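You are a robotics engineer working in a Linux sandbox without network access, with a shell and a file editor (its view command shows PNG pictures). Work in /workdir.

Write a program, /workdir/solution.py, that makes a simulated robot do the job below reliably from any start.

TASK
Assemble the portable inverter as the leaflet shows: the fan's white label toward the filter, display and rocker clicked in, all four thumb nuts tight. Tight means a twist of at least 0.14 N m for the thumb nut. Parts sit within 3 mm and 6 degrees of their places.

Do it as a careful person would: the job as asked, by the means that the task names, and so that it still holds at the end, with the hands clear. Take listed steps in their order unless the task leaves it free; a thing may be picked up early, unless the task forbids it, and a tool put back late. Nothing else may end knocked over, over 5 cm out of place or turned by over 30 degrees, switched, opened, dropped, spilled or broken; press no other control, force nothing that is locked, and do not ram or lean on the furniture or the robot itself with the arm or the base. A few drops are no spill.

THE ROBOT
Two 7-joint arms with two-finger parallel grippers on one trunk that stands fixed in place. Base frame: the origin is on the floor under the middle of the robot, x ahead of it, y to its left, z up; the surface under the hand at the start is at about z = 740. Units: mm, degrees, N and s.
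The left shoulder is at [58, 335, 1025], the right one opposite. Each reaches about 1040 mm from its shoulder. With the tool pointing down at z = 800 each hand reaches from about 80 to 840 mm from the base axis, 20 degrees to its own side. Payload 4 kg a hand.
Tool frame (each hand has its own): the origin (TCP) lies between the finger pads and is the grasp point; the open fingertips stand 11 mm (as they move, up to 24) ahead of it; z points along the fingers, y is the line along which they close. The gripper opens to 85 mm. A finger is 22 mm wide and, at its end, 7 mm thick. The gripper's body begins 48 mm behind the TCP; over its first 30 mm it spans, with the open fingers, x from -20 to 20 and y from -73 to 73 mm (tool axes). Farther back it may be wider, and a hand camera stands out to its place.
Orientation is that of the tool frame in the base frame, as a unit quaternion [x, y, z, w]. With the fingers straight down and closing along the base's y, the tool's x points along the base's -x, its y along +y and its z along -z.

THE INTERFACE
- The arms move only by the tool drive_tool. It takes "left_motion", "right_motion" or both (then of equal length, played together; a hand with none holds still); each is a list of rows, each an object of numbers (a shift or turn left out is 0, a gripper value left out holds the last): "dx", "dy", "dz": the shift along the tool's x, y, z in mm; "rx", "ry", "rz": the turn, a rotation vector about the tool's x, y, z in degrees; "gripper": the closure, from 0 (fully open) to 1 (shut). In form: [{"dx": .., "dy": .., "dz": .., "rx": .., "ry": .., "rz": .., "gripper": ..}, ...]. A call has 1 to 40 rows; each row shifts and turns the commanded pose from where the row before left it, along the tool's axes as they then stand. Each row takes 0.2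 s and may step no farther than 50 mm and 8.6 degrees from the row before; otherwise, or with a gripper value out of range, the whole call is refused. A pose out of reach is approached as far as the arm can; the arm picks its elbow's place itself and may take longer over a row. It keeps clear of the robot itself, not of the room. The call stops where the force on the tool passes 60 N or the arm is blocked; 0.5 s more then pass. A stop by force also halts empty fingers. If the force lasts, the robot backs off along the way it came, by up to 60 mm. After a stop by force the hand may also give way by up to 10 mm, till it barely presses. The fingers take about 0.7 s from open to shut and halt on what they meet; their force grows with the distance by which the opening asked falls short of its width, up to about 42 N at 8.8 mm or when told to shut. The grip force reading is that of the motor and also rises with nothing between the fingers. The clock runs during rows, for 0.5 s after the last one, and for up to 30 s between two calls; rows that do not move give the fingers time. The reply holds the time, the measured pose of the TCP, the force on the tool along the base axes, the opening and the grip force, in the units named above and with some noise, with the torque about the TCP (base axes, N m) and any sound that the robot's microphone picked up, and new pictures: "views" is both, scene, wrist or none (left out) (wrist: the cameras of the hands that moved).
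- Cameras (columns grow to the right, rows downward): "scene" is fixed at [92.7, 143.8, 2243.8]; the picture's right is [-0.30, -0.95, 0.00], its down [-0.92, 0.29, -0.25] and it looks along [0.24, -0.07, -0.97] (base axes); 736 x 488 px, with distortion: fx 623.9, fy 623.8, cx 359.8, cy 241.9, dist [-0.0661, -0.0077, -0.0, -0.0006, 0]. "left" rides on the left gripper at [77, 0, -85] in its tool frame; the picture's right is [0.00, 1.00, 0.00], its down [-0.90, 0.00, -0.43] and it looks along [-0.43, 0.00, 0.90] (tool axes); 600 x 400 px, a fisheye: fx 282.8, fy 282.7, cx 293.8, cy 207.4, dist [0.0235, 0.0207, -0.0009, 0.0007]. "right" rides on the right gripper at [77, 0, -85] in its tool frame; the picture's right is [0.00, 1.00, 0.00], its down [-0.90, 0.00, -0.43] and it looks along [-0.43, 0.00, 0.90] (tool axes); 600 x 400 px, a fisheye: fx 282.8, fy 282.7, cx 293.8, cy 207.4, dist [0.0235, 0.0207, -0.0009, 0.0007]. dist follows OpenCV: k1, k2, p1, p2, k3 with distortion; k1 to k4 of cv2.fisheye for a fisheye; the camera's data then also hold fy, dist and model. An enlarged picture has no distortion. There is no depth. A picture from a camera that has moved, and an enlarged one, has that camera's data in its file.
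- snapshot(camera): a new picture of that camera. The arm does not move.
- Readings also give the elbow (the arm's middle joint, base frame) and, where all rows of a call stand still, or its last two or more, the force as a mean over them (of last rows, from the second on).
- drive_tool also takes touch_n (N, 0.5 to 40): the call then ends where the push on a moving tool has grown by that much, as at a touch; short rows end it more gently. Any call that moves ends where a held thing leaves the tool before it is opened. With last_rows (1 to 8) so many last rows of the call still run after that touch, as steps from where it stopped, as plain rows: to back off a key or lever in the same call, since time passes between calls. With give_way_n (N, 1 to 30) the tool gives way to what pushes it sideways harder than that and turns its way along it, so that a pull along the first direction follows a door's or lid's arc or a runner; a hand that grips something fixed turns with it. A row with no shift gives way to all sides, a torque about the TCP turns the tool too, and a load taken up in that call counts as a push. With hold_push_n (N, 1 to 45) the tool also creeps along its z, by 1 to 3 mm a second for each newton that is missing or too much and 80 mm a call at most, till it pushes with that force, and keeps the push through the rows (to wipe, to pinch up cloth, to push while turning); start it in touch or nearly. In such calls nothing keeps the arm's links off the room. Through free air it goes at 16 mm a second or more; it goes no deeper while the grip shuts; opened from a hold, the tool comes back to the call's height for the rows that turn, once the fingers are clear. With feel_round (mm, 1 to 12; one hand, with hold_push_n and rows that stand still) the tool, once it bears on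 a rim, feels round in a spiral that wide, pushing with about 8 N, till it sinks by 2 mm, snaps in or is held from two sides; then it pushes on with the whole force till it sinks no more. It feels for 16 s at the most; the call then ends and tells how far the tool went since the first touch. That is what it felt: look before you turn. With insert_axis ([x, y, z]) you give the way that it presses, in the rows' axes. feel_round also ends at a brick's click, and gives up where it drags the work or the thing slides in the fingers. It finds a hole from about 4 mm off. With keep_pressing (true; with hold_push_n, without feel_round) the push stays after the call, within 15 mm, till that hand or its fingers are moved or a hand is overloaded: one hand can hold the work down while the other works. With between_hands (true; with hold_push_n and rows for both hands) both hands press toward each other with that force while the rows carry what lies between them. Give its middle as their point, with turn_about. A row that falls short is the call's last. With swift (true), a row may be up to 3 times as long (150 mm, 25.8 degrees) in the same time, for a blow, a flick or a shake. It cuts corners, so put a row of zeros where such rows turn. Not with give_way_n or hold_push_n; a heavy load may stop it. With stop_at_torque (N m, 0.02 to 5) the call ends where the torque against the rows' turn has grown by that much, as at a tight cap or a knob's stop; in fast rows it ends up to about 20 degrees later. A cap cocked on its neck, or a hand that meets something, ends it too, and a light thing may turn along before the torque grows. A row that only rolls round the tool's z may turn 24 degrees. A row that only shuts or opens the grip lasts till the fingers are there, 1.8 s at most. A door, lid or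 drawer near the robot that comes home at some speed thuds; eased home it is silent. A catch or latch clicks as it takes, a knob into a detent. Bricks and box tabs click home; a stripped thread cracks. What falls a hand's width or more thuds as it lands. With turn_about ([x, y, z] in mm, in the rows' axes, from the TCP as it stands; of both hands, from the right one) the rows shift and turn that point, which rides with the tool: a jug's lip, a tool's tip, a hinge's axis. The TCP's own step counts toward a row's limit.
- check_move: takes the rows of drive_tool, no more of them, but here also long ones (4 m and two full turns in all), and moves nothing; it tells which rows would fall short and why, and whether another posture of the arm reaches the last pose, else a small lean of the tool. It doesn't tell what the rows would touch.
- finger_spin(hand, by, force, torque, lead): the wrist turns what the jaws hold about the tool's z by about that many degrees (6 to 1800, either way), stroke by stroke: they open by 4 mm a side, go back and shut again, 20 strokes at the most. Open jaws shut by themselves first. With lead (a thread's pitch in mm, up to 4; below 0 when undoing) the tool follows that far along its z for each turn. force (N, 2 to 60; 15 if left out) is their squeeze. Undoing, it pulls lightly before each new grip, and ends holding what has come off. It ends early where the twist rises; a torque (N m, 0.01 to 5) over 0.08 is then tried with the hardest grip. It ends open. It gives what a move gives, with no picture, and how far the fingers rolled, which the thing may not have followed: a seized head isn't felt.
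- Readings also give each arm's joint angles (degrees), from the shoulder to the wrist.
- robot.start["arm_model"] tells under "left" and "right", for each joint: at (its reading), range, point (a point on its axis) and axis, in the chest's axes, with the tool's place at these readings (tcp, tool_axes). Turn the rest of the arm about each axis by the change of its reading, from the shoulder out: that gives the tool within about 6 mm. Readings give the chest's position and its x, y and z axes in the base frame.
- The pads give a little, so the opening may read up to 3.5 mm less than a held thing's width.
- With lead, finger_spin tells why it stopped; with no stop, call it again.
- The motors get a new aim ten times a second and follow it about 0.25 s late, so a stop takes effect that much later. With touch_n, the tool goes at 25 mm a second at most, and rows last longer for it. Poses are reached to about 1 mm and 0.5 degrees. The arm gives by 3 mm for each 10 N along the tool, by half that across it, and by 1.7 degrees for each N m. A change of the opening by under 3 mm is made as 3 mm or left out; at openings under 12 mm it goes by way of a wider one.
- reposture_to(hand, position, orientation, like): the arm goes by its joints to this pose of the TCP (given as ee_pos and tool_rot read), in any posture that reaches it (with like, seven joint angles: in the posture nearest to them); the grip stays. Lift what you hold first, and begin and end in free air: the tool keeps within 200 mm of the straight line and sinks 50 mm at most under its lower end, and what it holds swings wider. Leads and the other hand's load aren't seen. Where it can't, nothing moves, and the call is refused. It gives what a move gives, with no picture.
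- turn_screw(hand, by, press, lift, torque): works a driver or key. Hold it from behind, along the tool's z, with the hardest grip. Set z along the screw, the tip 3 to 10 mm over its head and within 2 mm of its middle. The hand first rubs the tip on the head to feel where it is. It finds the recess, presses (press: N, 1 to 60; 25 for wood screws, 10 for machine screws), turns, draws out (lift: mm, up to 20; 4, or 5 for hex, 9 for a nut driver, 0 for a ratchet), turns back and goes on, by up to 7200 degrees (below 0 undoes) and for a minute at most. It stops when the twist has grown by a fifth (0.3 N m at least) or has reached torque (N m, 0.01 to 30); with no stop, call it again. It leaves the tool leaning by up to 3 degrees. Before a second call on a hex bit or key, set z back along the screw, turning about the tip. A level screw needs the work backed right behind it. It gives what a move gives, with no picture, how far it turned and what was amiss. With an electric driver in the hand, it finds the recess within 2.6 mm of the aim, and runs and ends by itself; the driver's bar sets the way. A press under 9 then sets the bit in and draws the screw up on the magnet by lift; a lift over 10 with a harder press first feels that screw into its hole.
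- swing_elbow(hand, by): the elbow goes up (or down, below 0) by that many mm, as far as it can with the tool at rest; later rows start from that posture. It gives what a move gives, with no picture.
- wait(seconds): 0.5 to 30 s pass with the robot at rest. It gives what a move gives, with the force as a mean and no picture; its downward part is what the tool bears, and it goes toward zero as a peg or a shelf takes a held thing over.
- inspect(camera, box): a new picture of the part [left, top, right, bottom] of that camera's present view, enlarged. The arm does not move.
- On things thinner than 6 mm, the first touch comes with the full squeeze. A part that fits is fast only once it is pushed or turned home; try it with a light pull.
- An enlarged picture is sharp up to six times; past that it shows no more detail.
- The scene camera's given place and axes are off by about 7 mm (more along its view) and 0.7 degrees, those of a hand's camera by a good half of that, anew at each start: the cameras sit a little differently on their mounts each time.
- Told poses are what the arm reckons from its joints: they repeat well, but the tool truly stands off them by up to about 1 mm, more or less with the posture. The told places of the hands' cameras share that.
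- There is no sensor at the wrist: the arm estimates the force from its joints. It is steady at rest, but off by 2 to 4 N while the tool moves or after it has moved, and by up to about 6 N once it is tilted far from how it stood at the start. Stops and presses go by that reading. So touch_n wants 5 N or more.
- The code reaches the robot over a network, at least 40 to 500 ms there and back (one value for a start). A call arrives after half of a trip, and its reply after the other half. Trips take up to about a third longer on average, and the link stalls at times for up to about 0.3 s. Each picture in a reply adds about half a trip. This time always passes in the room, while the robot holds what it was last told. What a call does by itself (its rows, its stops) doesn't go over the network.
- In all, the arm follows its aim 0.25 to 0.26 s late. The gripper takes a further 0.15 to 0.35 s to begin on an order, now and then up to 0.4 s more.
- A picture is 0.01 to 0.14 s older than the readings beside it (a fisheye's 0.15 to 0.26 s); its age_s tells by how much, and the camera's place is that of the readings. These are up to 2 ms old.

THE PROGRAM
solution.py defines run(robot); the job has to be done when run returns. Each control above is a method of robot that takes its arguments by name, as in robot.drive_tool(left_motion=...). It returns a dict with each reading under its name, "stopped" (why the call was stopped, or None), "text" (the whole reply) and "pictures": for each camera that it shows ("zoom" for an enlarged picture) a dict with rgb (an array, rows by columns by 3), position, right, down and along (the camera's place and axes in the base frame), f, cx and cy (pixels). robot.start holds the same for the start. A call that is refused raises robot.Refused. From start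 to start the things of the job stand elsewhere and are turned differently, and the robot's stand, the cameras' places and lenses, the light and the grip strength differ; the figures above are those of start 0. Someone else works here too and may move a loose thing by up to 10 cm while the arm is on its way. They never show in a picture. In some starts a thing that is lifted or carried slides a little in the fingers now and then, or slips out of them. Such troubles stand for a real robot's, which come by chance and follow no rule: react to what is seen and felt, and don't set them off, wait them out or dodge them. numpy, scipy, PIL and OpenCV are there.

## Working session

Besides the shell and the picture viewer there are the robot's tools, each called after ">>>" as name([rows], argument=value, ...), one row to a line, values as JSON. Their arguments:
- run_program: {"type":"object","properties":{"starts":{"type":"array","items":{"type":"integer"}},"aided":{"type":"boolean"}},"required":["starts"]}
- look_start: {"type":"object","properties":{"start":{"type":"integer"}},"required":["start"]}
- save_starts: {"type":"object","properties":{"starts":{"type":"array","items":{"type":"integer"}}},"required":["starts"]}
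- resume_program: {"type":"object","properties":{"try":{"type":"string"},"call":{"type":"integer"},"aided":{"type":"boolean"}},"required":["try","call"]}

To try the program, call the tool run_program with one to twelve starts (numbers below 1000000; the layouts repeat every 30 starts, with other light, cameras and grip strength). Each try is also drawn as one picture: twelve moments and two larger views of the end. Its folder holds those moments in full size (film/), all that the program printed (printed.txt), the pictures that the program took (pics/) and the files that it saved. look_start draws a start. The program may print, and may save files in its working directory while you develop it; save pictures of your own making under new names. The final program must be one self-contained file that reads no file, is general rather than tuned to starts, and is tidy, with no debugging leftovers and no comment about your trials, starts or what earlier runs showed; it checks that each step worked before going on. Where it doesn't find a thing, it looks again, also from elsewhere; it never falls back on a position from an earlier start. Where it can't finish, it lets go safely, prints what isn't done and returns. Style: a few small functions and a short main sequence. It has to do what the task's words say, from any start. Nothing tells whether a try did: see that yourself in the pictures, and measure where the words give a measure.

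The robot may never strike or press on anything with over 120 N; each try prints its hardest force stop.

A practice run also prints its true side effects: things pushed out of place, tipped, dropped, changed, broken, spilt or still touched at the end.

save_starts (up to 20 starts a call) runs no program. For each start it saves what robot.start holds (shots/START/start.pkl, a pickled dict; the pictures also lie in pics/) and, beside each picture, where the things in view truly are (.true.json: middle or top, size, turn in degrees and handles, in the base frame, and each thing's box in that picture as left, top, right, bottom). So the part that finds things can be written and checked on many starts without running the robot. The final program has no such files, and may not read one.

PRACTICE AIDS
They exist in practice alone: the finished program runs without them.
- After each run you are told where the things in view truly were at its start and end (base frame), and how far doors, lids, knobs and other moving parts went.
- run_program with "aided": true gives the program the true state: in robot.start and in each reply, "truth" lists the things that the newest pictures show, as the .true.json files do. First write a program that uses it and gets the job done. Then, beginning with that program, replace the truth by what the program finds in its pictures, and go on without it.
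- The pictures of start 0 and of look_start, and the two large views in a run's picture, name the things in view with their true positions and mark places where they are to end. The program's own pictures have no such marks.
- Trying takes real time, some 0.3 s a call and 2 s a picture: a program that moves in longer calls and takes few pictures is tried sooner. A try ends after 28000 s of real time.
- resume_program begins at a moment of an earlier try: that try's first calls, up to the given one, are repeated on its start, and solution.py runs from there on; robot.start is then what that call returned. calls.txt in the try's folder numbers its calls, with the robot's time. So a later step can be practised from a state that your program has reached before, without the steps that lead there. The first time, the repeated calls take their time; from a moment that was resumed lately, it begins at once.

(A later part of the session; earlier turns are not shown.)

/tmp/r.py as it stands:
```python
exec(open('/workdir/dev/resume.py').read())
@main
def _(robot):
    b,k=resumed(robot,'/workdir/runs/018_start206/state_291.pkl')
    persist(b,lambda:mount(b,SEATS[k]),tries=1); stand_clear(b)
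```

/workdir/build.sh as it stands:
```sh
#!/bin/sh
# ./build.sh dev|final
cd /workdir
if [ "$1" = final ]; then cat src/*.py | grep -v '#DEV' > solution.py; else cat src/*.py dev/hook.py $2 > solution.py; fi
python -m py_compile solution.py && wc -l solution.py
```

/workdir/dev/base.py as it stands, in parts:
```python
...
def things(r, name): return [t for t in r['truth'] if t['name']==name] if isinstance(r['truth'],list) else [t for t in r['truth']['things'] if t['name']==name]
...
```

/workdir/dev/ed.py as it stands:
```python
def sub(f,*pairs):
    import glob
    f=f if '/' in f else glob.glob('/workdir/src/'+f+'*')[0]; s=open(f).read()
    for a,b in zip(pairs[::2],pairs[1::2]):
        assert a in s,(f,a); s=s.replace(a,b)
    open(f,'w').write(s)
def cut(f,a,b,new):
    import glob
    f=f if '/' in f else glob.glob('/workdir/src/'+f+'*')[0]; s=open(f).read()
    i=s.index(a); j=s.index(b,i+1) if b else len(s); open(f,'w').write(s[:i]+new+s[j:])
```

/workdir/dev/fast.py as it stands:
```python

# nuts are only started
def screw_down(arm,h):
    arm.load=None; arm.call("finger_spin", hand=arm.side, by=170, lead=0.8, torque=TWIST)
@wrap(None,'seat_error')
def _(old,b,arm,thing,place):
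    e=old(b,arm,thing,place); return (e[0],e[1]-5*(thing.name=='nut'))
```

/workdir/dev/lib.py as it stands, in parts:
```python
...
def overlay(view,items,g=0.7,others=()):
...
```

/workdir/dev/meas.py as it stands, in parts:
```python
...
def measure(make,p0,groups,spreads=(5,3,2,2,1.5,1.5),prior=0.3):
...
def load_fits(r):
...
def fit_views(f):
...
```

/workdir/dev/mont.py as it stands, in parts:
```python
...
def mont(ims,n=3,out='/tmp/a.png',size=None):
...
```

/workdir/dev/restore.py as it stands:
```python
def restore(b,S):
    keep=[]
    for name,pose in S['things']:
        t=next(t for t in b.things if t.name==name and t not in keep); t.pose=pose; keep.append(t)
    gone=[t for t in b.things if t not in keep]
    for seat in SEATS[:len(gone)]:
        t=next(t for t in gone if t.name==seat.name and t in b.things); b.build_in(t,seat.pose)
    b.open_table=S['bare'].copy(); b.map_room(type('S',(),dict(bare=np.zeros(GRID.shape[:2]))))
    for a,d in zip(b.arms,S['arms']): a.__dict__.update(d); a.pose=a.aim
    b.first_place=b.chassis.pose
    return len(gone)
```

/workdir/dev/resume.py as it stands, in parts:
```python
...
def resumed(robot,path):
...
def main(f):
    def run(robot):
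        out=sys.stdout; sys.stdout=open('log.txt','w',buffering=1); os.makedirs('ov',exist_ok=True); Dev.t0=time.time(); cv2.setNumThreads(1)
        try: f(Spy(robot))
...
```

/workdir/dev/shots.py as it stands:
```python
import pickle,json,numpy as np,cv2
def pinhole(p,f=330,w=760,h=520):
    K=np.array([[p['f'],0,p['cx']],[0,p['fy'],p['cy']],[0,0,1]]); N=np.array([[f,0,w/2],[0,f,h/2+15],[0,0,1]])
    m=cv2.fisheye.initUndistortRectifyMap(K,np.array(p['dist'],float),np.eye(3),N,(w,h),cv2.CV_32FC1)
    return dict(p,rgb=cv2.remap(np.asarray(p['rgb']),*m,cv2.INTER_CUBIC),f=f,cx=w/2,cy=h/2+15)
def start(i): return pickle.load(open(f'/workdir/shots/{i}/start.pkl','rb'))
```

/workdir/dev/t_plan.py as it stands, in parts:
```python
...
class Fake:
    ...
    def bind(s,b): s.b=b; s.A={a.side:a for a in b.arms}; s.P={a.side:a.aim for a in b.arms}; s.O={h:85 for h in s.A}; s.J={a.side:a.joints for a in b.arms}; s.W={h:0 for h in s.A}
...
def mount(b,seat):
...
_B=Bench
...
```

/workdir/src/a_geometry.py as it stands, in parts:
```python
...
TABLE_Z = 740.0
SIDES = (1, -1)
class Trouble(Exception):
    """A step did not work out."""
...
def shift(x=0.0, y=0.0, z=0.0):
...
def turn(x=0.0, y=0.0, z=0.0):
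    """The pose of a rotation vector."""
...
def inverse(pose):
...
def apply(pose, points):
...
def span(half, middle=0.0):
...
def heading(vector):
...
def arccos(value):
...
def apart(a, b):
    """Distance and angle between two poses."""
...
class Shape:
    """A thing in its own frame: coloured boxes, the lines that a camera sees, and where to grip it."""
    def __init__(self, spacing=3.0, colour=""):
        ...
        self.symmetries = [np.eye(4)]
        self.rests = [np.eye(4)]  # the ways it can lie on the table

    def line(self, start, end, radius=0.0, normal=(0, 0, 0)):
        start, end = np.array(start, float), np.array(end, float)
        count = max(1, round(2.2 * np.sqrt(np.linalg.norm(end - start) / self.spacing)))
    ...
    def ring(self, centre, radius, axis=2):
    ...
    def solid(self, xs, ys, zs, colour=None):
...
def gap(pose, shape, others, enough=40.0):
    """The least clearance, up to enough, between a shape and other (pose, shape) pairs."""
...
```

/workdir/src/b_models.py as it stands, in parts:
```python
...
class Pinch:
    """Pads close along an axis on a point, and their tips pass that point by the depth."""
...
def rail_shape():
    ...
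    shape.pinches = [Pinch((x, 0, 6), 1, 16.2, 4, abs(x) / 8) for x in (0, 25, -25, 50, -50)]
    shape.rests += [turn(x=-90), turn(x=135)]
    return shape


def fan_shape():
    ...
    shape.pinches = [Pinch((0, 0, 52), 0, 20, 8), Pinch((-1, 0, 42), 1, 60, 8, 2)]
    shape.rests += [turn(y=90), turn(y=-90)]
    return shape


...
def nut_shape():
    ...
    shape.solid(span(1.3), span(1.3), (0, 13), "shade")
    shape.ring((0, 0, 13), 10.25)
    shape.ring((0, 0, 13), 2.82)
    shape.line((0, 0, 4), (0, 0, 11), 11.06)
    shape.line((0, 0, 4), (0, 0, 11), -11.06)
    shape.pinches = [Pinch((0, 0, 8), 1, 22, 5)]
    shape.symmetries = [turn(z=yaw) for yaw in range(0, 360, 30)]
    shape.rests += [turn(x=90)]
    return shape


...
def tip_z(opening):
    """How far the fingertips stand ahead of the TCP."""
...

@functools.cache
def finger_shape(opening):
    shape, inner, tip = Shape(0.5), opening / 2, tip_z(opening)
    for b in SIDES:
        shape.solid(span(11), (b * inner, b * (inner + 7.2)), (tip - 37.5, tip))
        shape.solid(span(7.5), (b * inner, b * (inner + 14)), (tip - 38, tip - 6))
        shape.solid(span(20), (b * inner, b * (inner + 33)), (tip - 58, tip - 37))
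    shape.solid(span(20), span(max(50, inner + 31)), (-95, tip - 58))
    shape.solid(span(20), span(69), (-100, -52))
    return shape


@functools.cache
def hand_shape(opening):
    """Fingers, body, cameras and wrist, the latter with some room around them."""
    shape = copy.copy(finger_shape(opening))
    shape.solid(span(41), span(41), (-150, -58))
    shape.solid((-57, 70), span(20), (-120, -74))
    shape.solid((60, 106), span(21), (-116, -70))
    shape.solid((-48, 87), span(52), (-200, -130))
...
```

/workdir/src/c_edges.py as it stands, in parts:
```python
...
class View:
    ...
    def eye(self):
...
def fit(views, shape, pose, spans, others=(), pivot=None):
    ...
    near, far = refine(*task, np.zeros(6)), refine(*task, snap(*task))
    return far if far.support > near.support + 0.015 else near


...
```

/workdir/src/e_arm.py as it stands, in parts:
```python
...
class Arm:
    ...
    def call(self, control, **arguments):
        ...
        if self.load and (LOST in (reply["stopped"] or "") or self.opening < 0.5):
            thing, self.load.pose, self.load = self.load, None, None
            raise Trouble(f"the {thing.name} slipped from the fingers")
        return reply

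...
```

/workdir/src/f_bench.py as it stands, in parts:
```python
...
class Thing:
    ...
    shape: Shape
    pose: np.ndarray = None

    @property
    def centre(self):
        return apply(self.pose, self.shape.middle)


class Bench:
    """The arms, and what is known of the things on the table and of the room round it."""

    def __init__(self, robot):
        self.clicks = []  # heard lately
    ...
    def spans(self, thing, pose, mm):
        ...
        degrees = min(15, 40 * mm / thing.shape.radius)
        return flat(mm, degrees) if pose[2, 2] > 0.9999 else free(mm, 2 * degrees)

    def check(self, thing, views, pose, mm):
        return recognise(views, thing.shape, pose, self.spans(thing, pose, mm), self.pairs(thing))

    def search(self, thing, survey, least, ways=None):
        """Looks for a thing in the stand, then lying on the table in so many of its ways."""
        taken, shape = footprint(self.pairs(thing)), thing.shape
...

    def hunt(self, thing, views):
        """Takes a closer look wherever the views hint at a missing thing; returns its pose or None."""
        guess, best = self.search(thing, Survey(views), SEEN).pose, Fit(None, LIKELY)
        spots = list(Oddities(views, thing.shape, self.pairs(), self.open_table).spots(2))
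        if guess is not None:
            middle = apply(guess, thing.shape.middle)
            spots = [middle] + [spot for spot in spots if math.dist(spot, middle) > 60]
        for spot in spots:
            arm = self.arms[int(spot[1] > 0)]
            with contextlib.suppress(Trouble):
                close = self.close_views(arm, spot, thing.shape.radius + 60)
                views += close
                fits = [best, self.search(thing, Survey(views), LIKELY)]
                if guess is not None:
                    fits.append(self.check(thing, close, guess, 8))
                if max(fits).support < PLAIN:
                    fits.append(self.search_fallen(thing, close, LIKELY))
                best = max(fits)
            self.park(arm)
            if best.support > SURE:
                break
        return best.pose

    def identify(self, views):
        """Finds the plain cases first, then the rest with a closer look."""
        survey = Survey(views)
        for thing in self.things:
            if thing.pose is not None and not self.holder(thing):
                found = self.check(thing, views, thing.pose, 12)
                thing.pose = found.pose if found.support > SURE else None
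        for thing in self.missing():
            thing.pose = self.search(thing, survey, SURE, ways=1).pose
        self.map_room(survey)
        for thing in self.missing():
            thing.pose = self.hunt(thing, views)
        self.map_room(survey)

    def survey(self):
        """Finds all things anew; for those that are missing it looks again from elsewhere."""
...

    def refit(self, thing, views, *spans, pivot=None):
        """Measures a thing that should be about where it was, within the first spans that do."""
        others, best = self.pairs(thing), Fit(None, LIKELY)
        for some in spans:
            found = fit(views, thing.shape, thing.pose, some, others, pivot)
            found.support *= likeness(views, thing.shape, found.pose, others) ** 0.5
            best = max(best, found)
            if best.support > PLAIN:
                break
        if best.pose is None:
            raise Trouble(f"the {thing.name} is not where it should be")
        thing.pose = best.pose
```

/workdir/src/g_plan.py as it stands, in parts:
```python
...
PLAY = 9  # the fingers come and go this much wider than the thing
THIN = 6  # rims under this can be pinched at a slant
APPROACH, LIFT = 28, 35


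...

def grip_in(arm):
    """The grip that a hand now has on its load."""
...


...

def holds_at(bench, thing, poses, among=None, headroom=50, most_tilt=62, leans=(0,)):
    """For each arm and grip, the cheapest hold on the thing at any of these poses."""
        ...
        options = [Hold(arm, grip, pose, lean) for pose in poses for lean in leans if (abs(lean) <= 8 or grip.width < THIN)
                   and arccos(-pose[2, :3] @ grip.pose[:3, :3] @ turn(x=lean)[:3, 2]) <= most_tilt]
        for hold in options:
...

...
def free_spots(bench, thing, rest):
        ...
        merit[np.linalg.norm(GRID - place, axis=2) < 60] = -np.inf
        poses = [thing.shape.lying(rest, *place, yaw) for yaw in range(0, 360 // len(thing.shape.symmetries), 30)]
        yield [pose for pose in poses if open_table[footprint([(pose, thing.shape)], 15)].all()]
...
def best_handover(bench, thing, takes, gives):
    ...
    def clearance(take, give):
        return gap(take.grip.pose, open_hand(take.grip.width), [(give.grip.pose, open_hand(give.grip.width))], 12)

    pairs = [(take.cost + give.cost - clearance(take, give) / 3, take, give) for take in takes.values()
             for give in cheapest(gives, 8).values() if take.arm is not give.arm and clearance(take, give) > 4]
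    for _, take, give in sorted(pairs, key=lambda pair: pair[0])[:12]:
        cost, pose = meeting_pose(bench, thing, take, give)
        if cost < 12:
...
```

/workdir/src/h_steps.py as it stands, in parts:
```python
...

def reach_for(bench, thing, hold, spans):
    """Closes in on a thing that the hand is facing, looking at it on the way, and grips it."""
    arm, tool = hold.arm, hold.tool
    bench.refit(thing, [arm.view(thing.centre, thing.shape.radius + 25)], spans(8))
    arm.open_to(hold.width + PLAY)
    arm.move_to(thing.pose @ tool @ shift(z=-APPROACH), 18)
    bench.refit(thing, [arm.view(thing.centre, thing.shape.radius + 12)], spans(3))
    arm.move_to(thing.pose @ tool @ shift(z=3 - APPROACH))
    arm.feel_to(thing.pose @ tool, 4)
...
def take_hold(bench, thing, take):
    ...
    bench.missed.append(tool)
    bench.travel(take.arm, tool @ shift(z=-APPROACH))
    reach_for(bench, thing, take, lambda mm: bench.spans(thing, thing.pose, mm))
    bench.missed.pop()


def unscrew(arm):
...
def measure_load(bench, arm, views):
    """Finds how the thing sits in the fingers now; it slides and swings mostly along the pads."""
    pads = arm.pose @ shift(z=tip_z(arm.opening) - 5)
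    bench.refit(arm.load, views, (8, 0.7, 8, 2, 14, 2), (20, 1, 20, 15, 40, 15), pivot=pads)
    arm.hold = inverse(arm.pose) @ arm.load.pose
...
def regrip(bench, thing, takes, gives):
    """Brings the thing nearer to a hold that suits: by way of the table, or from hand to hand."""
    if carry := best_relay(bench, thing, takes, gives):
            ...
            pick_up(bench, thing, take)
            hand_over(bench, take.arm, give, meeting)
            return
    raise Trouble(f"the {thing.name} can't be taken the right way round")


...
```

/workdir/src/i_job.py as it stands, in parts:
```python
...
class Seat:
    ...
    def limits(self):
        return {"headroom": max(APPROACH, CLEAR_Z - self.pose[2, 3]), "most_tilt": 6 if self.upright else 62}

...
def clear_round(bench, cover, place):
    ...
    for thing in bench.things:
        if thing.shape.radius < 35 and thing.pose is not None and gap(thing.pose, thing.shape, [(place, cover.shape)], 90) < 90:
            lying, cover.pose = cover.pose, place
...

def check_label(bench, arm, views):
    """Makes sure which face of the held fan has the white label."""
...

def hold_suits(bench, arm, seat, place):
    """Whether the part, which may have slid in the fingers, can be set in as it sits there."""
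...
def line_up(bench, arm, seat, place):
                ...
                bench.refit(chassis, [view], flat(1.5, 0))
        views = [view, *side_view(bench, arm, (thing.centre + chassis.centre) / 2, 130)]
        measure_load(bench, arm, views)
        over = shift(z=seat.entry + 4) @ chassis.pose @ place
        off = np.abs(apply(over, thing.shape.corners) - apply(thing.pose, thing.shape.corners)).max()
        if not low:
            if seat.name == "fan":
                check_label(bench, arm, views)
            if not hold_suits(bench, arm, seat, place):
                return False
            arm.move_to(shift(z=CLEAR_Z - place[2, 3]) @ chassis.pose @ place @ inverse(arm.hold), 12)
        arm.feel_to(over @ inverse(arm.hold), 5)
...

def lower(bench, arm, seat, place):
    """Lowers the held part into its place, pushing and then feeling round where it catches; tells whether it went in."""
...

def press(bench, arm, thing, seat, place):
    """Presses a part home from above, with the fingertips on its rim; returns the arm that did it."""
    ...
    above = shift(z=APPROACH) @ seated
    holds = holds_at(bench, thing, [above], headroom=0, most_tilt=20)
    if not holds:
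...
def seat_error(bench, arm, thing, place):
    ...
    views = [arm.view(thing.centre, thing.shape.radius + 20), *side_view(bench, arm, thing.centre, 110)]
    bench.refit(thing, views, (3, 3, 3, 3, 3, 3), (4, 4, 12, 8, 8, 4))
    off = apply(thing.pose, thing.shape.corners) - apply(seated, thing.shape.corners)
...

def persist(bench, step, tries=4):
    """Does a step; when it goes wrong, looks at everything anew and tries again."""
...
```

```bash
cd /workdir && python - <<'E'
exec(open('dev/ed.py').read())
sub('a','''        self.rests = [np.eye(4)]  # the ways it can lie on the table
''','''        self.rests = [np.eye(4)]  # the ways it can lie on the table
        self.twins = []  # turns after which it looks nearly the same
        self.round = False  # about its z
''')
sub('b','''    shape.rests += [turn(x=-90), turn(x=135)]
''','''    shape.pinches += [Pinch((x, 3, 8.9), 2, 17.75, 4, abs(x) / 8) for x in (0, 50, -50)]
    shape.rests += [turn(x=-90), turn(x=90), turn(x=180)]
''','''    shape.rests += [turn(y=90), turn(y=-90)]
''','''    shape.rests += [turn(y=90), turn(y=-90)]
    shape.twins = [turn(z=180)]
''','''    shape.ring((0, 0, 13), 10.25)
    shape.ring((0, 0, 13), 2.82)
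''','''    for z, radius in ((13, 10.25), (13, 2.82), (0, 6), (0, 3.85)):
        shape.ring((0, 0, z), radius)
''','''    shape.pinches = [Pinch((0, 0, 8), 1, 22, 5)]''','''    shape.pinches = [Pinch((0, 0, 7), 1, 22, 4)]''','''    shape.rests += [turn(x=90)]
''','''    shape.rests += [turn(x=90), turn(x=180)]
    shape.twins, shape.round = [shift(z=13) @ turn(x=180)], True
''')
sub('c','''    return far if far.support > near.support + 0.015 else near
''','''    found = far if far.support > near.support + 0.015 else near
    spin = heading(found.pose[:3, 0] @ pose[:3, :3]) * shape.round
    return Fit(found.pose @ turn(z=-spin), found.support)
''')
sub('e','''            thing, self.load.pose, self.load = self.load, None, None
''','''            thing, self.load = self.load, None
            thing.lose()
''')
sub('f','''    pose: np.ndarray = None

    @property
    def centre(self):
        return apply(self.pose, self.shape.middle)
''','''    pose: np.ndarray = None
    last: np.ndarray = None  # its pose before it was lost
    doubted: bool = False

    @property
    def centre(self):
        return apply(self.pose, self.shape.middle)

    def lose(self):
        self.pose, self.last, self.doubted = None, self.pose, False
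''','pose[2, 2] > 0.9999 else','pose[2, 2] > 1 - 1e-9 else',
'''    def check(self, thing, views, pose, mm):
''','''    def check(self, thing, views, pose, mm):
        if thing.shape.round and self.chassis.pose is not None:  # so that some grips lie level, and along the chassis
            level = self.chassis.pose[:3, 0] if abs(pose[2, 2]) > 0.9 else np.cross(pose[:3, 2], (0, 0, 1))
            pose = pose @ turn(z=heading(level @ pose[:3, :3]))
''')
cut('f','    def hunt(','    def survey(','''    def hunt(self, thing, views):
        """Takes a closer look wherever the views hint at a missing thing, and where it was; returns its pose or None."""
        guesses = [pose for pose in (self.search(thing, Survey(views), SEEN).pose, thing.last) if pose is not None]
        spots, best = [apply(guess, thing.shape.middle) for guess in guesses], Fit(None, LIKELY)
        spots[1:1] = Oddities(views, thing.shape, self.pairs(), self.open_table).spots(2)
        for i, spot in enumerate(spots):
            if best.support > SURE or any(math.dist(spot[:2], earlier[:2]) < 50 for earlier in spots[:i]):
                continue
            arm = self.arms[int(spot[1] > 0)]
            with contextlib.suppress(Trouble):
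                close = self.close_views(arm, np.minimum(spot, (np.inf, np.inf, TABLE_Z + 60)), thing.shape.radius + 60)
                views += close
                best = max(best, self.search(thing, Survey(views), LIKELY), *(self.check(thing, close, guess, 12) for guess in guesses))
                if best.support < PLAIN:
                    best = max(best, self.search_fallen(thing, close, LIKELY))
            self.park(arm)
        return best.pose

    def identify(self, views):
        """Finds the plain cases first, then the rest with a closer look."""
        survey = Survey(views)
        for thing in self.things:
            if thing.pose is None and thing.last is None:
                thing.pose = self.search(thing, survey, SURE, ways=1).pose
            elif thing.pose is not None and not self.holder(thing):
                found = self.check(thing, views, thing.pose, 12)
                if found.support > SURE and not thing.doubted:
                    thing.pose = found.pose
                else:
                    thing.lose()
        self.map_room(survey)
        for thing in self.missing():
            thing.pose = self.hunt(thing, views)
        self.map_room(survey)

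''')
cut('f','    def refit(',None,'''    def refit(self, thing, views, *spans, pivot=None):
        """Measures a thing that should be about where it was, within the first spans that do."""
        shape, others, best = thing.shape, self.pairs(thing), Fit(None, LIKELY)
        for some in spans:
            for guess in (thing.pose, *(thing.pose @ twin for twin in shape.twins)):
                found = fit(views, shape, guess, some, others, pivot)
                support = found.support * likeness(views, shape, found.pose, others) ** 0.5
                best = max(best, Fit(found.pose, support - 0.1 * (guess is not thing.pose)))
            if best.support > PLAIN:
                break
        if best.pose is None:
            raise Trouble(f"the {thing.name} is not where it should be")
        thing.pose = best.pose


''')
sub('g','''THIN = 6  # rims under this can be pinched at a slant
''','''THIN = 6  # rims under this can be pinched at a slant
SMALL = 35  # things under this radius may be taken off the pads' middle
''')
cut('g','@functools.cache\ndef grips_of','def grip_in','''@functools.cache
def grips_of(shape):
    """All grips on the shape's pinches, from every side where the hand clears the shape."""
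    grips, small = {}, shape.radius < SMALL
    for pinch, quarter, side in itertools.product(shape.pinches, range(0, 360, 90), SIDES):
        closing, axes = side * np.eye(3)[pinch.axis], shift(*pinch.point)
        along = turn(*closing * quarter)[:3, (pinch.axis + 1) % 3]
        axes[:3, :3] = np.stack([np.cross(closing, along), closing, along], 1)
        for slant, aside in itertools.product(range(-45, 46, 15), (0, 7, -7) if small else (0,)):
            cos, _, sin, _ = turn(y=slant)[0]
            depth = (pinch.depth + aside * sin - 11 * abs(sin)) / cos
            pose = axes @ turn(y=slant) @ shift(aside, 0, depth - tip_z(pinch.width))
            if (depth > -1 or not small) and not rubs(shape, pose, pinch.width):
                for same in (symmetry @ pose for symmetry in shape.symmetries):
                    grips[tuple(np.round(same + 1e-4, 2).flat)] = Grip(same, pinch.width, pinch.cost + abs(aside))
    return list(grips.values())


''')
sub('g','most_tilt=62, leans=(0,)):','most_tilt=62, most_cost=math.inf, leans=(0,)):',
'''<= most_tilt]''','''<= most_tilt and grip.cost <= most_cost]''',
'''        return gap(take.grip.pose, open_hand(take.grip.width), [(give.grip.pose, open_hand(give.grip.width))], 12)
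''','''        shut = gap(take.grip.pose, hand_shape(take.grip.width), [(give.grip.pose, hand_shape(give.grip.width))], 12)
        return gap(take.grip.pose, open_hand(take.grip.width), [(give.grip.pose, open_hand(give.grip.width))], min(12, 2 * shut))
''')
sub('h','''    bench.refit(thing, [arm.view(thing.centre, thing.shape.radius + 25)], spans(8))
''','''    look_at(bench, arm, thing, 25, spans(8))
''','''    bench.refit(thing, [arm.view(thing.centre, thing.shape.radius + 12)], spans(3))
''','''    look_at(bench, arm, thing, 12, spans(3))
''','''def reach_for(''','''def look_at(bench, arm, thing, margin, spans):
    planned = thing.pose
    bench.refit(thing, [arm.view(thing.centre, thing.shape.radius + margin)], spans)
    if apart(planned, thing.pose)[1] > 20:
        raise Trouble(f"the {thing.name} lies another way than it seemed")


def reach_for(''','''    bench.travel(take.arm, tool @ shift(z=-APPROACH))
    reach_for(bench, thing, take, lambda mm: bench.spans(thing, thing.pose, mm))
''','''    bench.travel(take.arm, tool @ shift(z=-APPROACH))
    thing.doubted = True
    reach_for(bench, thing, take, lambda mm: bench.spans(thing, thing.pose, mm))
    thing.doubted = False
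''','''    pads = arm.pose @ shift(z=tip_z(arm.opening) - 5)
    bench.refit(arm.load, views, (8, 0.7, 8, 2, 14, 2),''','''    pads, rock = arm.pose @ shift(z=tip_z(arm.opening) - 5), 2 * (arm.grip.width > THIN)
    bench.refit(arm.load, views, (8, 0.7, 8, rock, 14, rock),''',
'''            hand_over(bench, take.arm, give, meeting)
            return
    raise Trouble(f"the {thing.name} can't be taken the right way round")
''','''            hand_over(bench, take.arm, give, meeting)
            return
    pick_up(bench, thing, min(takes.values(), key=lambda take: take.cost))
''','by way of the table, or from hand to hand."""','by way of the table, from hand to hand, or just out of its spot."""')
sub('i','''        return {"headroom": max(APPROACH, CLEAR_Z - self.pose[2, 3]), "most_tilt": 6 if self.upright else 62}''',
'''        return {"headroom": max(APPROACH, CLEAR_Z - self.pose[2, 3])} | ({"most_tilt": 6, "most_cost": 0} if self.upright else {})''',
'thing.shape.radius < 35','thing.shape.radius < SMALL',
'holds_at(bench, thing, [above], headroom=0, most_tilt=20)','holds_at(bench, thing, [above], headroom=0, most_tilt=20, most_cost=6)',
'(4, 4, 12, 8, 8, 4))','(4, 4, 12, 8, 8, 4), (10, 10, 12, 20, 20, 8))','tries=4):','tries=6):',
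'''        views = [view, *side_view(bench, arm, (thing.centre + chassis.centre) / 2, 130)]
        measure_load(bench, arm, views)
''','''        measure_load(bench, arm, [view, *side_view(bench, arm, (thing.centre + chassis.centre) / 2, 130)])
        if not hold_suits(bench, arm, seat, place):
            return False
''','''            if seat.name == "fan":
                check_label(bench, arm, views)
            if not hold_suits(bench, arm, seat, place):
                return False
''','')
cut('i','def check_label','def hold_suits','')
cut('i','def lower(','def press(','''def work_in(bench, arm, seat, goal_z):
    """Feels round with a part that has caught, and pushes one that sticks; tells whether it went in straight."""
    thing, low_enough = arm.load, goal_z + (7.5 if seat.clicks else 2.2)
    if arm.pose[2, 3] < low_enough:
        return True
    for force, feeling in ((16, {}), (12, {"feel_round": 3}), (22, {})):
        entered = arm.pose[2, 3] < goal_z + seat.entry - seat.short - 2
        if arm.pose[2, 3] > low_enough and (entered or feeling):
            arm.push_down(force, **feeling)
    hold = arm.hold
    with contextlib.suppress(Trouble):
        measure_load(bench, arm, [arm.view(thing.centre, thing.shape.radius + 30), *side_view(bench, arm, thing.centre, 110)])
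    if arm.pose[2, 3] > low_enough or arccos(thing.pose[2, 2]) > 7:
        return False
    arm.hold = hold
    return True


def lower(bench, arm, seat, place):
    """Lowers the held part into its place; tells whether it went in."""
    goal = shift(z=seat.short) @ bench.chassis.pose @ place @ inverse(arm.hold)
    entered = max(0.0, seat.entry - seat.short - 6)
    for height, step in ((entered, 1.5), (min(entered, 10), 4), (-1, 1.5)):
        if arm.feel_to(shift(z=height) @ goal, step, touch=10):
            break
    went_in = work_in(bench, arm, seat, goal[2, 3])
    if went_in and seat.clicks:
        arm.push_down(45)
    return went_in


''')
sub('i','''    arm.hold = hold
    return True''','''    arm.hold, thing.pose = hold, arm.pose @ hold
    return True''')
E
./build.sh dev dev/fast.py
export OMP_NUM_THREADS=1 OPENBLAS_NUM_THREADS=1
cat > dev/t_twin.py <<'E'
exec(open('/workdir/dev/lib.py').read())
sh=dict(fan=fan_shape(),nut=nut_shape()); name=sys.argv[1]
for g in sys.argv[2:]:
  for d in sorted(glob.glob('/workdir/runs/'+g)):
    r=os.path.basename(d); out=[]; seen=set()
    if not os.path.exists(d+'/fits.pkl'): continue
    for f in load_fits(r):
        if f['name']!=name or f['ns'][0] in seen: continue
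        seen.add(f['ns'][0]); V=fit_views(f); S=sh[name]; s=[]
        for v in V: v.shade=0.5*(math.dist(v.eye,apply(f['pose'],S.middle))<200)
        for guess in (f['pose'],f['pose']@S.twins[0]):
            x=fit(V,S,guess,f['spans'],f['others'],f['pivot']); s.append(x.support*likeness(V,S,x.pose,f['others'])**0.5)
        out.append((f['ns'][0],len(V),*s))
    if out: print(r[-3:],'mean %.2f/%.2f'%tuple(np.mean(out,0)[2:]),' '.join('%d(%d):%.2f/%.2f'%o for o in out if o[3]>o[2]-0.12 or o[2]<0.55),flush=True)
E
(python dev/t_twin.py fan '018*' '025*' > /tmp/l0.txt 2>&1 & python dev/t_twin.py nut '025*' '018*18[1-5]' > /tmp/l1.txt 2>&1; wait); cat /tmp/l0.txt; echo; cat /tmp/l1.txt
```

```text
2082 solution.py
181 mean 0.73/0.57 140(1):0.78/0.78 144(1):0.75/0.75
182 mean 0.78/0.59 129(1):0.79/0.79 133(1):0.78/0.78
183 mean 0.81/0.61 118(1):0.84/0.84 122(1):0.83/0.83
185 mean 0.78/0.57 183(1):0.78/0.78 187(1):0.83/0.83
186 mean 0.76/0.57 152(1):0.76/0.76 156(1):0.76/0.76
187 mean 0.76/0.59 120(1):0.77/0.78 124(1):0.80/0.80
188 mean 0.80/0.63 142(1):0.85/0.85 146(1):0.85/0.85
193 mean 0.76/0.58 136(1):0.80/0.80 140(1):0.77/0.77
197 mean 0.80/0.54 153(1):0.84/0.84 157(1):0.80/0.80
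203 mean 0.71/0.54 139(1):0.75/0.75 143(1):0.70/0.71
206 mean 0.74/0.56 127(1):0.76/0.76 131(1):0.73/0.73
211 mean 0.76/0.56 129(1):0.80/0.80 133(1):0.76/0.77
212 mean 0.78/0.59 164(1):0.79/0.79 168(1):0.78/0.78
213 mean 0.79/0.60 118(1):0.81/0.81 122(1):0.78/0.78
215 mean 0.76/0.57 143(1):0.73/0.74 147(1):0.76/0.76
217 mean 0.76/0.76 121(1):0.78/0.78 125(1):0.75/0.75
223 mean 0.75/0.58 130(1):0.80/0.80 134(1):0.75/0.75
232 mean 0.80/0.60 182(1):0.84/0.84 186(1):0.82/0.82
233 mean 0.80/0.61 146(1):0.79/0.80 150(1):0.80/0.81

211 mean 0.82/0.25 
212 mean 0.65/0.32 627(1):0.46/0.45 631(1):0.42/0.46 662(1):0.53/0.44 666(1):0.42/0.44
213 mean 0.82/0.26 
215 mean 0.80/0.28 
232 mean 0.82/0.25 
233 mean 0.82/0.24 
181 mean 0.82/0.26 
182 mean 0.81/0.22 
185 mean 0.81/0.27 
```

```bash
cd /workdir && export OMP_NUM_THREADS=1 OPENBLAS_NUM_THREADS=1; cat > /tmp/t.py <<'E'
exec(open('/workdir/dev/lib.py').read())
S=nut_shape(); ims=[]
for f in load_fits('025_start212'):
    if f['ns'][0] in (627,631,662,666):
        V=fit_views(f); V[0].shade=0.5*(f['ns'][0] in (631,666))
        y=fit(V,S,f['pose'],f['spans'],f['others']); x=fit(V,S,f['pose']@S.twins[0],f['spans'],f['others']); print(y.support,x.support,likeness(V,S,x.pose,f['others']),visible_marks(V[0],S,x.pose,f['others']).sum(),V[0].grain)
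        ims.append(overlay(V[0],[(x.pose,S)],g=1.5,others=f['others'])[130:430,150:450])
mont([cv2.resize(i,(480,480)) for i in ims],4)
E
python /tmp/t.py
```

```text
0.477375914611081 0.47835561469145205 0.8853486180305481 81 2.0199369668960574
0.43342358105493617 0.4879593008384962 0.8989575505256653 82 2.1010827064514164
0.5572854196652256 0.47386871264879593 0.8554332852363586 76 2.0379168868064883
0.43690249855567487 0.46855145523385927 0.8978555798530579 88 2.120387697219849
```

View /tmp/a.png

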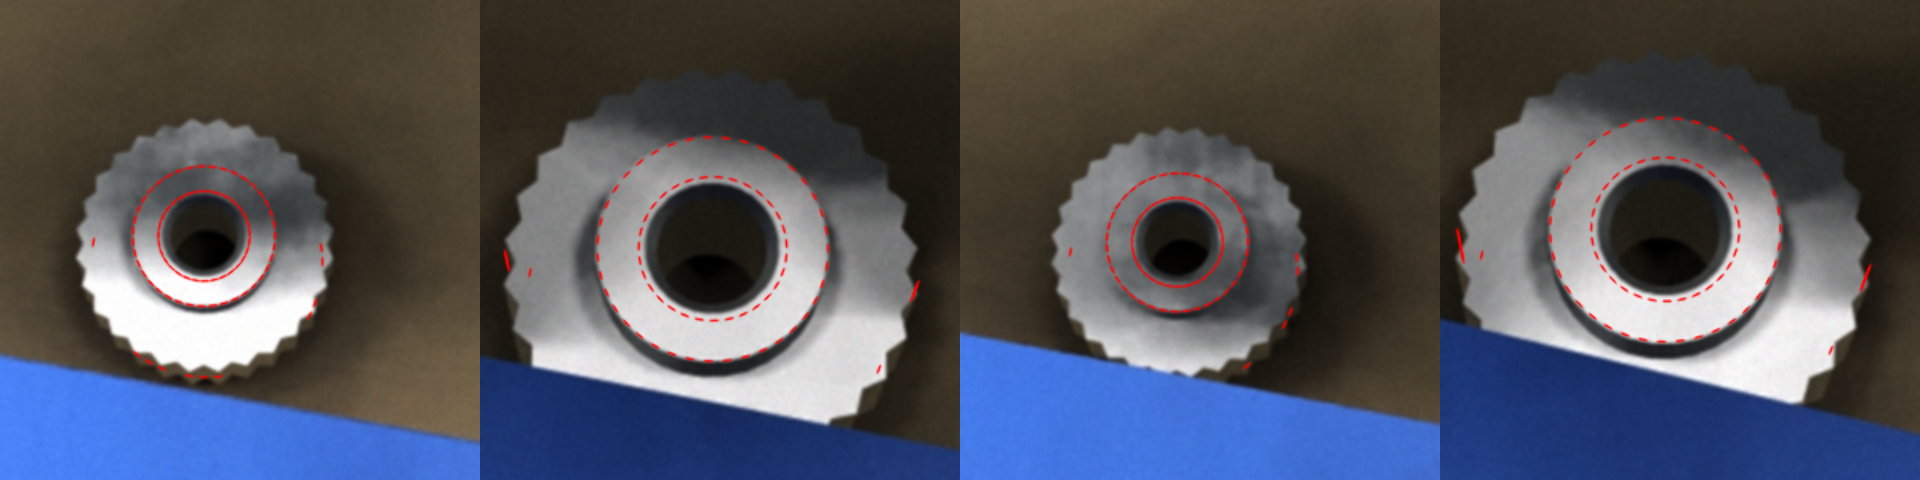

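```bash
cd /workdir && export OMP_NUM_THREADS=1 OPENBLAS_NUM_THREADS=1; sed -i 's/(0, 3.85)/(0, 3.47)/' src/b_models.py; cat >> /tmp/t.py <<'E'
def make(a,b):
    s=Shape(0.4); s.solid(span(5),span(5),(0,3)); s.ring((0,0,0),a); s.ring((0,0,0),b); return s
measure(make,(6,3.47),[(V,x.pose,(0,1),())])
E
python /tmp/t.py; cat > /tmp/t2.py <<'E'
import sys; sys.argv=['x','none']
exec(open('/workdir/dev/t_plan.py').read())
R=Fake(); b=_B(R); restore(b,pickle.load(open('/workdir/runs/025_start212/state_693.pkl','rb'))); R.bind(b)
t=b.named('nut')[-1]; t.pose=t.pose@t.shape.twins[0]; t.pose=t.pose@turn(z=heading(b.chassis.pose[:3,0]@t.pose[:3,:3])); print(len(grips_of(t.shape)))
mount(b,SEATS[11])
E
python /tmp/t2.py
```

```text
0.477375914611081 0.7922630344361179 0.887362539768219 79 2.0199369668960574
0.43342358105493617 0.7840599766734629 0.9014530181884766 80 2.1010827064514164
0.5572854196652256 0.7593579998538992 0.8556631803512573 74 2.0379168868064883
0.43690249855567487 0.7268751191508749 0.8974323272705078 86 2.120387697219849
p [6.05 3.48] 
sd [0.01 1.83] rms 0.11024980137020213
624
  nut [r w22 t15 e34Traceback (most recent call last):
  File "/tmp/t2.py", line 5, in <module>
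    mount(b,SEATS[11])
    ~~~~~^^^^^^^^^^^^^
  File "<string>", line 48, in mount
  File "/workdir/solution.py", line 1936, in mount
    give = fetch(bench, thing, seat.goals(chassis, thing.shape), **seat.limits)
  File "/workdir/solution.py", line 1683, in fetch
    set_aside(bench, arm)
    ~~~~~~~~~^^^^^^^^^^^^
  File "/workdir/solution.py", line 1658, in set_aside
    raise Trouble(f"there is no place to put the {thing.name} down")
Trouble: there is no place to put the nut down
```

```bash
cd /workdir && export OMP_NUM_THREADS=1 OPENBLAS_NUM_THREADS=1; sed -i 's/(0, 6), (0, 3.47)/(0, 6.05), (0, 3.48)/' src/b_models.py; sed -i 's|for yaw in range(0, 360 // len(thing.shape.symmetries), 30)\]|for yaw in range(0, 360, 30)]|' src/g_plan.py; ./build.sh dev dev/fast.py; python /tmp/t2.py; echo; time sh dev/plan.sh
```

```text
2082 solution.py
624
  nut [r w22 t15 e34 > t15 e86 j29] [r w22 t0 e101 > t0 e101 j-79] [r w22 t0 e101 > t0 e101 j-79] [r w22 t0 e101 > t0 e101 j-79] [r w22 t0 e101
L00 louvre [r w14 t1 > t0] [l w58 t45 > t45] RR NR (4s) OK
L01 louvre [r w58 t4 > t0] [l w58 t45 > t45] DR RR NR OK
L02 louvre [r w14 t39 > t45] OK
L03 louvre [r w58 t38 > t45] OK
L04 louvre [r w58 t1 > t0] [r w58 t30 > t60] NR OK
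L10 louvre [r w58 t0 [l w2 t53 > t42 air] > t15] rocker [r w32 t4 > t0] OK
L11 louvre [r w58 t5 [l w2 t49 > t42 air] > t0] DR NR (4s) NR OK
L12 rail [r w16 t30 > t30] louvre [r w58 t30 > t60] cover [l w16 t30 > t30] [l w16 t0 > t0] NR OK
L13 louvre [r w14 t31 > t60] cover [l w22 t15 > t15] [l w16 t0 > t0] (6s) DR NR OK
L14 louvre [r w14 t29 > t60] DR NR (5s) NR OK
L20 louvre [r w58 t36 > t60] DR NR (4s) NR OK
L21 rail [l w14 t0 > t0] [l w16 t0 > t0] outlet [r w2 t30 > t30] louvreTrouble: the louvre is not in sight
Not done: louvre, cover, display, rocker, nut, nut, nut, nut
L22 rail [l w14 t0 > t0] [l w16 t0 > t0] louvre [r w14 t1 > t0] [r w58 t45 > t45] DR RR NR (5s) NR (4s) NR OK
L23 rail [r w14 t0 > t0] [l w16 t0 > t0] louvre [r w58 t30 > t60] DR NR NR (5s) NR OK
L24 louvre [r w58 t15 [l w2 t47 > t60 air] > t0] NR OK
L05 rail [l w14 t0 > t0] [l w16 t0 > t0] louvre [r w58 t1 > t0] [r w58 t30 > t60] NR (4s) NR OK
L06 louvre LEAN -56 [ 0. 0. 69.] [ 0. -0. -1.] 58 [r w2 t15 > t0] nut [r w22 t4 > t0] NR OK
L07 louvre [r w58 t7 [l w2 t49 > t42 air] > t0] DR RR NR (4s) NR OK
L08 rail [l w14 t0 > t0] [l w16 t0 > t0] louvre [r w58 t1 [l w2 t49 > t42 air] > t0] RR NR (4s) NR OK
L09 louvre [r w58 t1 [l w2 t49 > t42 air] > t0] RR NR OK
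L15 louvre [r w14 t38 > t45] display [l w32 t4 > t0] NR (4s) NR OK
L16 louvre [l w58 t29 > t60] NR OK
L17 louvre LEAN 32 [ 0. -45. 72.] [ 0. 0.87 -0.5 ] 42 [r w2 t51 [l w2 t40 > t43 air] > t15] DR NR nutTrouble: the nut is not in sight
Not done: nut
L18 louvre [r w58 t1 > t0] [l w58 t45 > t45] RR NR (4s) OK
L19 louvre [r w58 t30 > t60] NR OK
L25 louvre [r w58 t0 > t0] [r w58 t30 > t60] OK
L26 rail [l w16 t16 > t15] louvre LEAN -40 [ 0. -45. 66.] [0. 0.87 0.5 ] 53 [r w2 t55 [l w2 t78 > t43 air] > t0] DR NR OK
L27 louvre [r w58 t4 > t0] [l w58 t45 > t45] NR OK
L28 louvre [r w58 t45 > t45] NR OK
L29 louvre [r w58 t1 > t0] [r w58 t30 > t60] cover [l w16 t0 > t0] (5s) NR OK
Traceback (most recent call last):
  File "/tmp/t2.py", line 5, in <module>
    mount(b,SEATS[11])
    ~~~~~^^^^^^^^^^^^^
  File "<string>", line 48, in mount
  File "/workdir/solution.py", line 1936, in mount
    give = fetch(bench, thing, seat.goals(chassis, thing.shape), **seat.limits)
  File "/workdir/solution.py", line 1695, in fetch
    raise Trouble(f"the {thing.name} can't be taken the right way round")
Trouble: the nut can't be taken the right way round

real	5m6.481s
user	8m59.711s
sys	0m0.625s
```

```bash
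cd /workdir && export OMP_NUM_THREADS=1 OPENBLAS_NUM_THREADS=1; python - <<'E'
exec(open('dev/ed.py').read())
sub('b','[Pinch((0, 0, 7), 1, 22, 4)]','[Pinch((0, 0, 7), 1, 22, 4), Pinch((0, 0, 10), 1, 22, 2, 3)]')
cut('g','    pairs = [(take.cost + give.cost - clearance','        cost, pose = meeting_pose','''    pairs = [(take, give) for take in takes.values() for give in cheapest(gives, 30).values() if take.arm is not give.arm]
    clear = (pair for pair in sorted(pairs, key=lambda pair: pair[0].cost + pair[1].cost) if clearance(*pair) > 4)
    ranked = sorted(itertools.islice(clear, 60), key=lambda pair: pair[0].cost + pair[1].cost - clearance(*pair) / 3)
    for take, give in ranked[:20]:
''')
E
./build.sh dev dev/fast.py; python /tmp/t2.py; echo; (python dev/t_plan.py 10 11 24 07 | grep -o 'louvre.*cover' &  python dev/t_plan.py 08 09 17 26| grep -o 'louvre.*cover'; wait)
```

```text
2083 solution.py
1056
  nut [l w22 t16 e25 [r w22 t94 e126 > t86 e116 j-10 air] > t15 e95 j-128] [r w22 t0 e101 > t0 e73 j-138] (19s)
louvre [r w58 t1 e89 [l w2 t49 e94 > t42 e117 j-105 air] > t0 e89 j-32]  cover
louvre [r w58 t1 e104 [l w2 t49 e94 > t42 e117 j-105 air] > t0 e72 j-15]  cover
louvre LEAN 32 [  0. -45.  72.] [ 0.    0.87 -0.5 ] 42 [r w2 t51 e114 [l w2 t40 e95 > t43 e112 j-91 air] > t15 e117 j-21]  cover
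louvre LEAN -40 [  0. -45.  66.] [0.   0.87 0.5 ] 53 [r w2 t55 e123 [l w2 t78 e95 > t43 e80 j81 air] > t0 e53 j-19]  cover
louvre [r w58 t0 e113 [l w2 t53 e111 > t42 e117 j-105 air] > t15 e67 j136]  cover
louvre [r w58 t5 e87 [l w2 t49 e94 > t42 e117 j-105 air] > t0 e66 j-17]  cover
louvre [r w58 t15 e69 [l w2 t47 e94 > t60 e110 j137 air] > t0 e75 j-37]  cover
louvre [r w58 t7 e98 [l w2 t49 e94 > t42 e117 j-105 air] > t0 e74 j-19]  cover
```

```bash
cd /workdir && python - <<'E'
exec(open('dev/ed.py').read())
sub('/workdir/dev/resume.py','''    def run(robot):
''','''    whole=globals()['run']
    def run(robot):
        if not robot.start['time_s']: return whole(robot)
''')
E
cat dev/fast.py > /tmp/r.py; cat >> /tmp/r.py <<'E'
exec(open('/workdir/dev/resume.py').read())
@main
def _(robot):
    b,k=resumed(robot,'/workdir/runs/025_start212/state_623.pkl')
    persist(b,lambda:mount(b,SEATS[k]),tries=4)
    # unscrew test: tighten a little, then take it off again
    t=Thing('nut',b.named('nut')[0].shape,shift(z=4.3)@b.chassis.pose@SEATS[k].pose); b.things.append(t)
    s=b.chassis.shape; n=len(t.shape.boxes); s.boxes=s.boxes[:-n]; s.colours=s.colours[:-n]
    b.park(b.arms[0]); b.park(b.arms[1])
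    persist(b,lambda:mount(b,SEATS[k]),tries=1)
E
./build.sh dev /tmp/r.py
```

```text
2093 solution.py
```

>>> resume_program(try="025_start212", call=623)

```text
start 212: the program ran to its end; ended at 1394 s after 175 calls; force stops 0; side effects: none; picture: runs/026_start212/film.png
truly, at the start (base frame, mm): inverter chassis middle [523.0, -58.0, 786.0], turned -95.0 degrees; board rail middle [425.0, -9.0, 749.0], turned 88.0 degrees; board rail middle [359.0, -57.0, 749.0], turned 75.0 degrees; tested circuit board middle [427.0, 268.0, 764.0], turned 133.0 degrees; case fan middle [391.0, -234.0, 770.0], turned -98.0 degrees; air filter middle [593.0, -305.0, 777.0], turned -86.0 degrees; louvred end plate middle [506.0, -312.0, 754.0], turned -176.0 degrees; outlet end plate middle [590.0, -253.0, 785.0], turned -86.0 degrees; inverter cover middle [601.0, 277.0, 795.0], turned -89.0 degrees; thumb nut middle [425.0, -481.0, 746.0], turned 63.0 degrees; thumb nut middle [375.0, -363.0, 746.0], turned 21.0 degrees; thumb nut middle [636.0, -21.0, 746.0], turned -163.0 degrees; thumb nut middle [676.0, -90.0, 746.0], turned -143.0 degrees; display module middle [518.0, -469.0, 749.0], turned -109.0 degrees; power rocker middle [623.0, -455.0, 751.0], turned -159.0 degrees; plate stand middle [593.0, -305.0, 758.0], turned -86.0 degrees
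truly, at the end (base frame, mm): inverter chassis middle [523.0, -58.0, 786.0], turned -95.0 degrees; louvred end plate middle [513.0, -186.0, 784.0], turned -95.0 degrees; outlet end plate middle [533.0, 57.0, 784.0], turned -95.0 degrees; inverter cover middle [524.0, -58.0, 801.0], turned -95.0 degrees; thumb nut middle [425.0, -481.0, 746.0], turned 63.0 degrees; thumb nut middle [375.0, -363.0, 746.0], turned 21.0 degrees; thumb nut middle [409.0, -6.0, 746.0], turned 90.0 degrees; thumb nut middle [562.0, -181.0, 835.0], turned -9.0 degrees; display module middle [530.0, 22.0, 823.0], turned 85.0 degrees; power rocker middle [517.0, -138.0, 824.0], turned -95.0 degrees; plate stand middle [593.0, -305.0, 758.0], turned -86.0 degrees
```

```bash
cd /workdir && grep -E "^(TAKE|Trouble|WHERE|HUNTED|HEARD|== |  FIT refit|\w*Error)" runs/026_start212/log.txt | sed 's/  */ /g' | cut -c1-170
```

```text
== STEP 11 nut call=2 t=0 real=2 cpu=1
TAKE nut left w=22 tilt=15 cost=5.3 lean=0 grip=[ 5.12 -2.96 29.07 -168.77 45.22 22.22]
 FIT refit nut v[6] s=0.39 c=0.86 n=[96] d=[ 2.75 1.12 0. 0. 0. -0. ]
 FIT refit nut v[6] s=0.75 c=0.80 n=[95] d=[ 2.19 -1.37 0. 0. -0. 0. ]
Trouble: the nut lies another way than it seemed
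WHERE persist > mount > fetch > regrip > pick_up > take_hold > reach_for > look_at
HUNTED nut (array([605., -9., 746.]), array([ 0.02, 0.05, -1. ]))
== STEP 11 nut call=34 t=985.5 real=93 cpu=22
TAKE nut right w=22 tilt=18 cost=16.7 lean=0 grip=[ 0. 1.33 -15.07 -11.77 -11.77 -89.44]
 FIT refit nut v[38] s=0.75 c=0.62 n=[98] d=[-0. -0.42 -0.29 3.4 -0.6 0.02]
 FIT refit nut v[38] s=0.44 c=0.74 n=[91] d=[-0.08 -0.36 -0.27 -5.29 1.42 0.06]
 FIT refit nut v[42] s=0.79 c=0.51 n=[98] d=[ 0.2 -0.66 -0.93 0.21 -0.37 0. ]
 FIT refit nut v[42] s=0.44 c=0.61 n=[96] d=[ 0.19 0.78 0.59 -1.34 0.38 0. ]
 FIT refit nut v[50] s=0.80 c=0.80 n=[81] d=[-0.16 -0.3 -0.3 -0.79 0.19 0. ]
 FIT refit nut v[50] s=0.37 c=0.74 n=[65] d=[ 0.03 7.48 1.97 -12.15 0. -0. ]
TAKE nut left w=22 tilt=15 cost=5.2 lean=0 grip=[-13.16 0. -15.07 23.49 0. 178.46]
 FIT refit nut v[60] s=0.66 c=0.75 n=[100] d=[-2.43 1.61 -3.18 -2.79 -3.7 -0.09]
 FIT refit nut v[60] s=0.40 c=0.82 n=[96] d=[-1.11 -1.56 -1.39 -8.95 15.97 1.42]
 FIT refit nut v[64] s=0.70 c=0.69 n=[100] d=[ 1.32 -0.45 2.26 1.72 2.87 -0.04]
 FIT refit nut v[64] s=0.42 c=0.73 n=[96] d=[-1.28 0.75 -2.26 3.4 9.15 -0.16]
Trouble: the fingers did not close on the nut
WHERE persist > mount > fetch > regrip > pick_up > take_hold > reach_for > close_on
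HUNTED nut (array([402., -2., 746.]), array([0., 0., 1.]))
== STEP 11 nut call=101 t=1183.5 real=318 cpu=84
TAKE nut left w=22 tilt=0 cost=0.0 lean=0 grip=[ 0. 0. 27.05 155.88 90. -0. ]
 FIT refit nut v[105] s=0.43 c=0.89 n=[89] d=[-0.09 -0.07 0. 0. 0. 0. ]
 FIT refit nut v[105] s=0.72 c=0.84 n=[90] d=[-0.19 0.28 -0. 0. 0. -0. ]
Trouble: the nut lies another way than it seemed
WHERE persist > mount > fetch > pick_up > take_hold > reach_for > look_at
HUNTED chassis (array([526., -62., 797.]), array([0., 0., 1.]))
HUNTED nut (array([401., -2., 746.]), array([ 0.03, -0.01, -1. ]))
== STEP 11 nut call=142 t=1305.1 real=448 cpu=124
TAKE nut right w=22 tilt=14 cost=6.9 lean=0 grip=[ 11.4 6.58 -15.07 19.6 5.25 -148.89]
 FIT refit nut v[146] s=0.80 c=0.92 n=[80] d=[-0.02 0.06 2.2 0.32 -1.3 0. ]
 FIT refit nut v[146] s=0.55 c=0.94 n=[78] d=[-0.87 0.65 4.31 -0.6 -0.21 -0. ]
 FIT refit nut v[150] s=0.81 c=0.92 n=[78] d=[ 0.11 -0.09 -1.45 1.04 2.95 -0.02]
 FIT refit nut v[150] s=0.45 c=0.94 n=[78] d=[ 0.13 -0.25 1.24 -2.6 -3.54 -0.07]
 FIT refit nut v[158] s=0.63 c=0.68 n=[79] d=[-0.69 -0.3 -1.49 1.23 -2.63 0.03]
 FIT refit nut v[158] s=0.43 c=0.74 n=[74] d=[-0.72 0.4 1.69 0.45 0.8 -0. ]
 FIT refit nut v[158] s=0.61 c=0.68 n=[79] d=[-0.71 -0.24 -1.48 0.74 -2.93 0.02]
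 FIT refit nut v[158] s=0.43 c=0.75 n=[74] d=[-0.91 0.5 2.11 0.72 1.45 -0.01]
Trouble: it found no way there; nothing moved
WHERE persist > mount > fetch > regrip > hand_over > travel > swing_to > swing_to > swing_to > call > call > call > _answer
== STEP 11 nut call=162 t=1367.9 real=522 cpu=138
 FIT refit nut v[166] s=0.79 c=0.93 n=[78] d=[-0.01 0.01 -0.3 -0.05 -0.04 -0. ]
 FIT refit nut v[166] s=0.45 c=0.93 n=[74] d=[-0.03 0.02 0.32 -0.82 -1.36 -0.01]
Trouble: the nut did not get to the table
WHERE persist > mount > fetch > set_aside > put_down
== END call=171 t=1393.6 real=551 cpu=139
```

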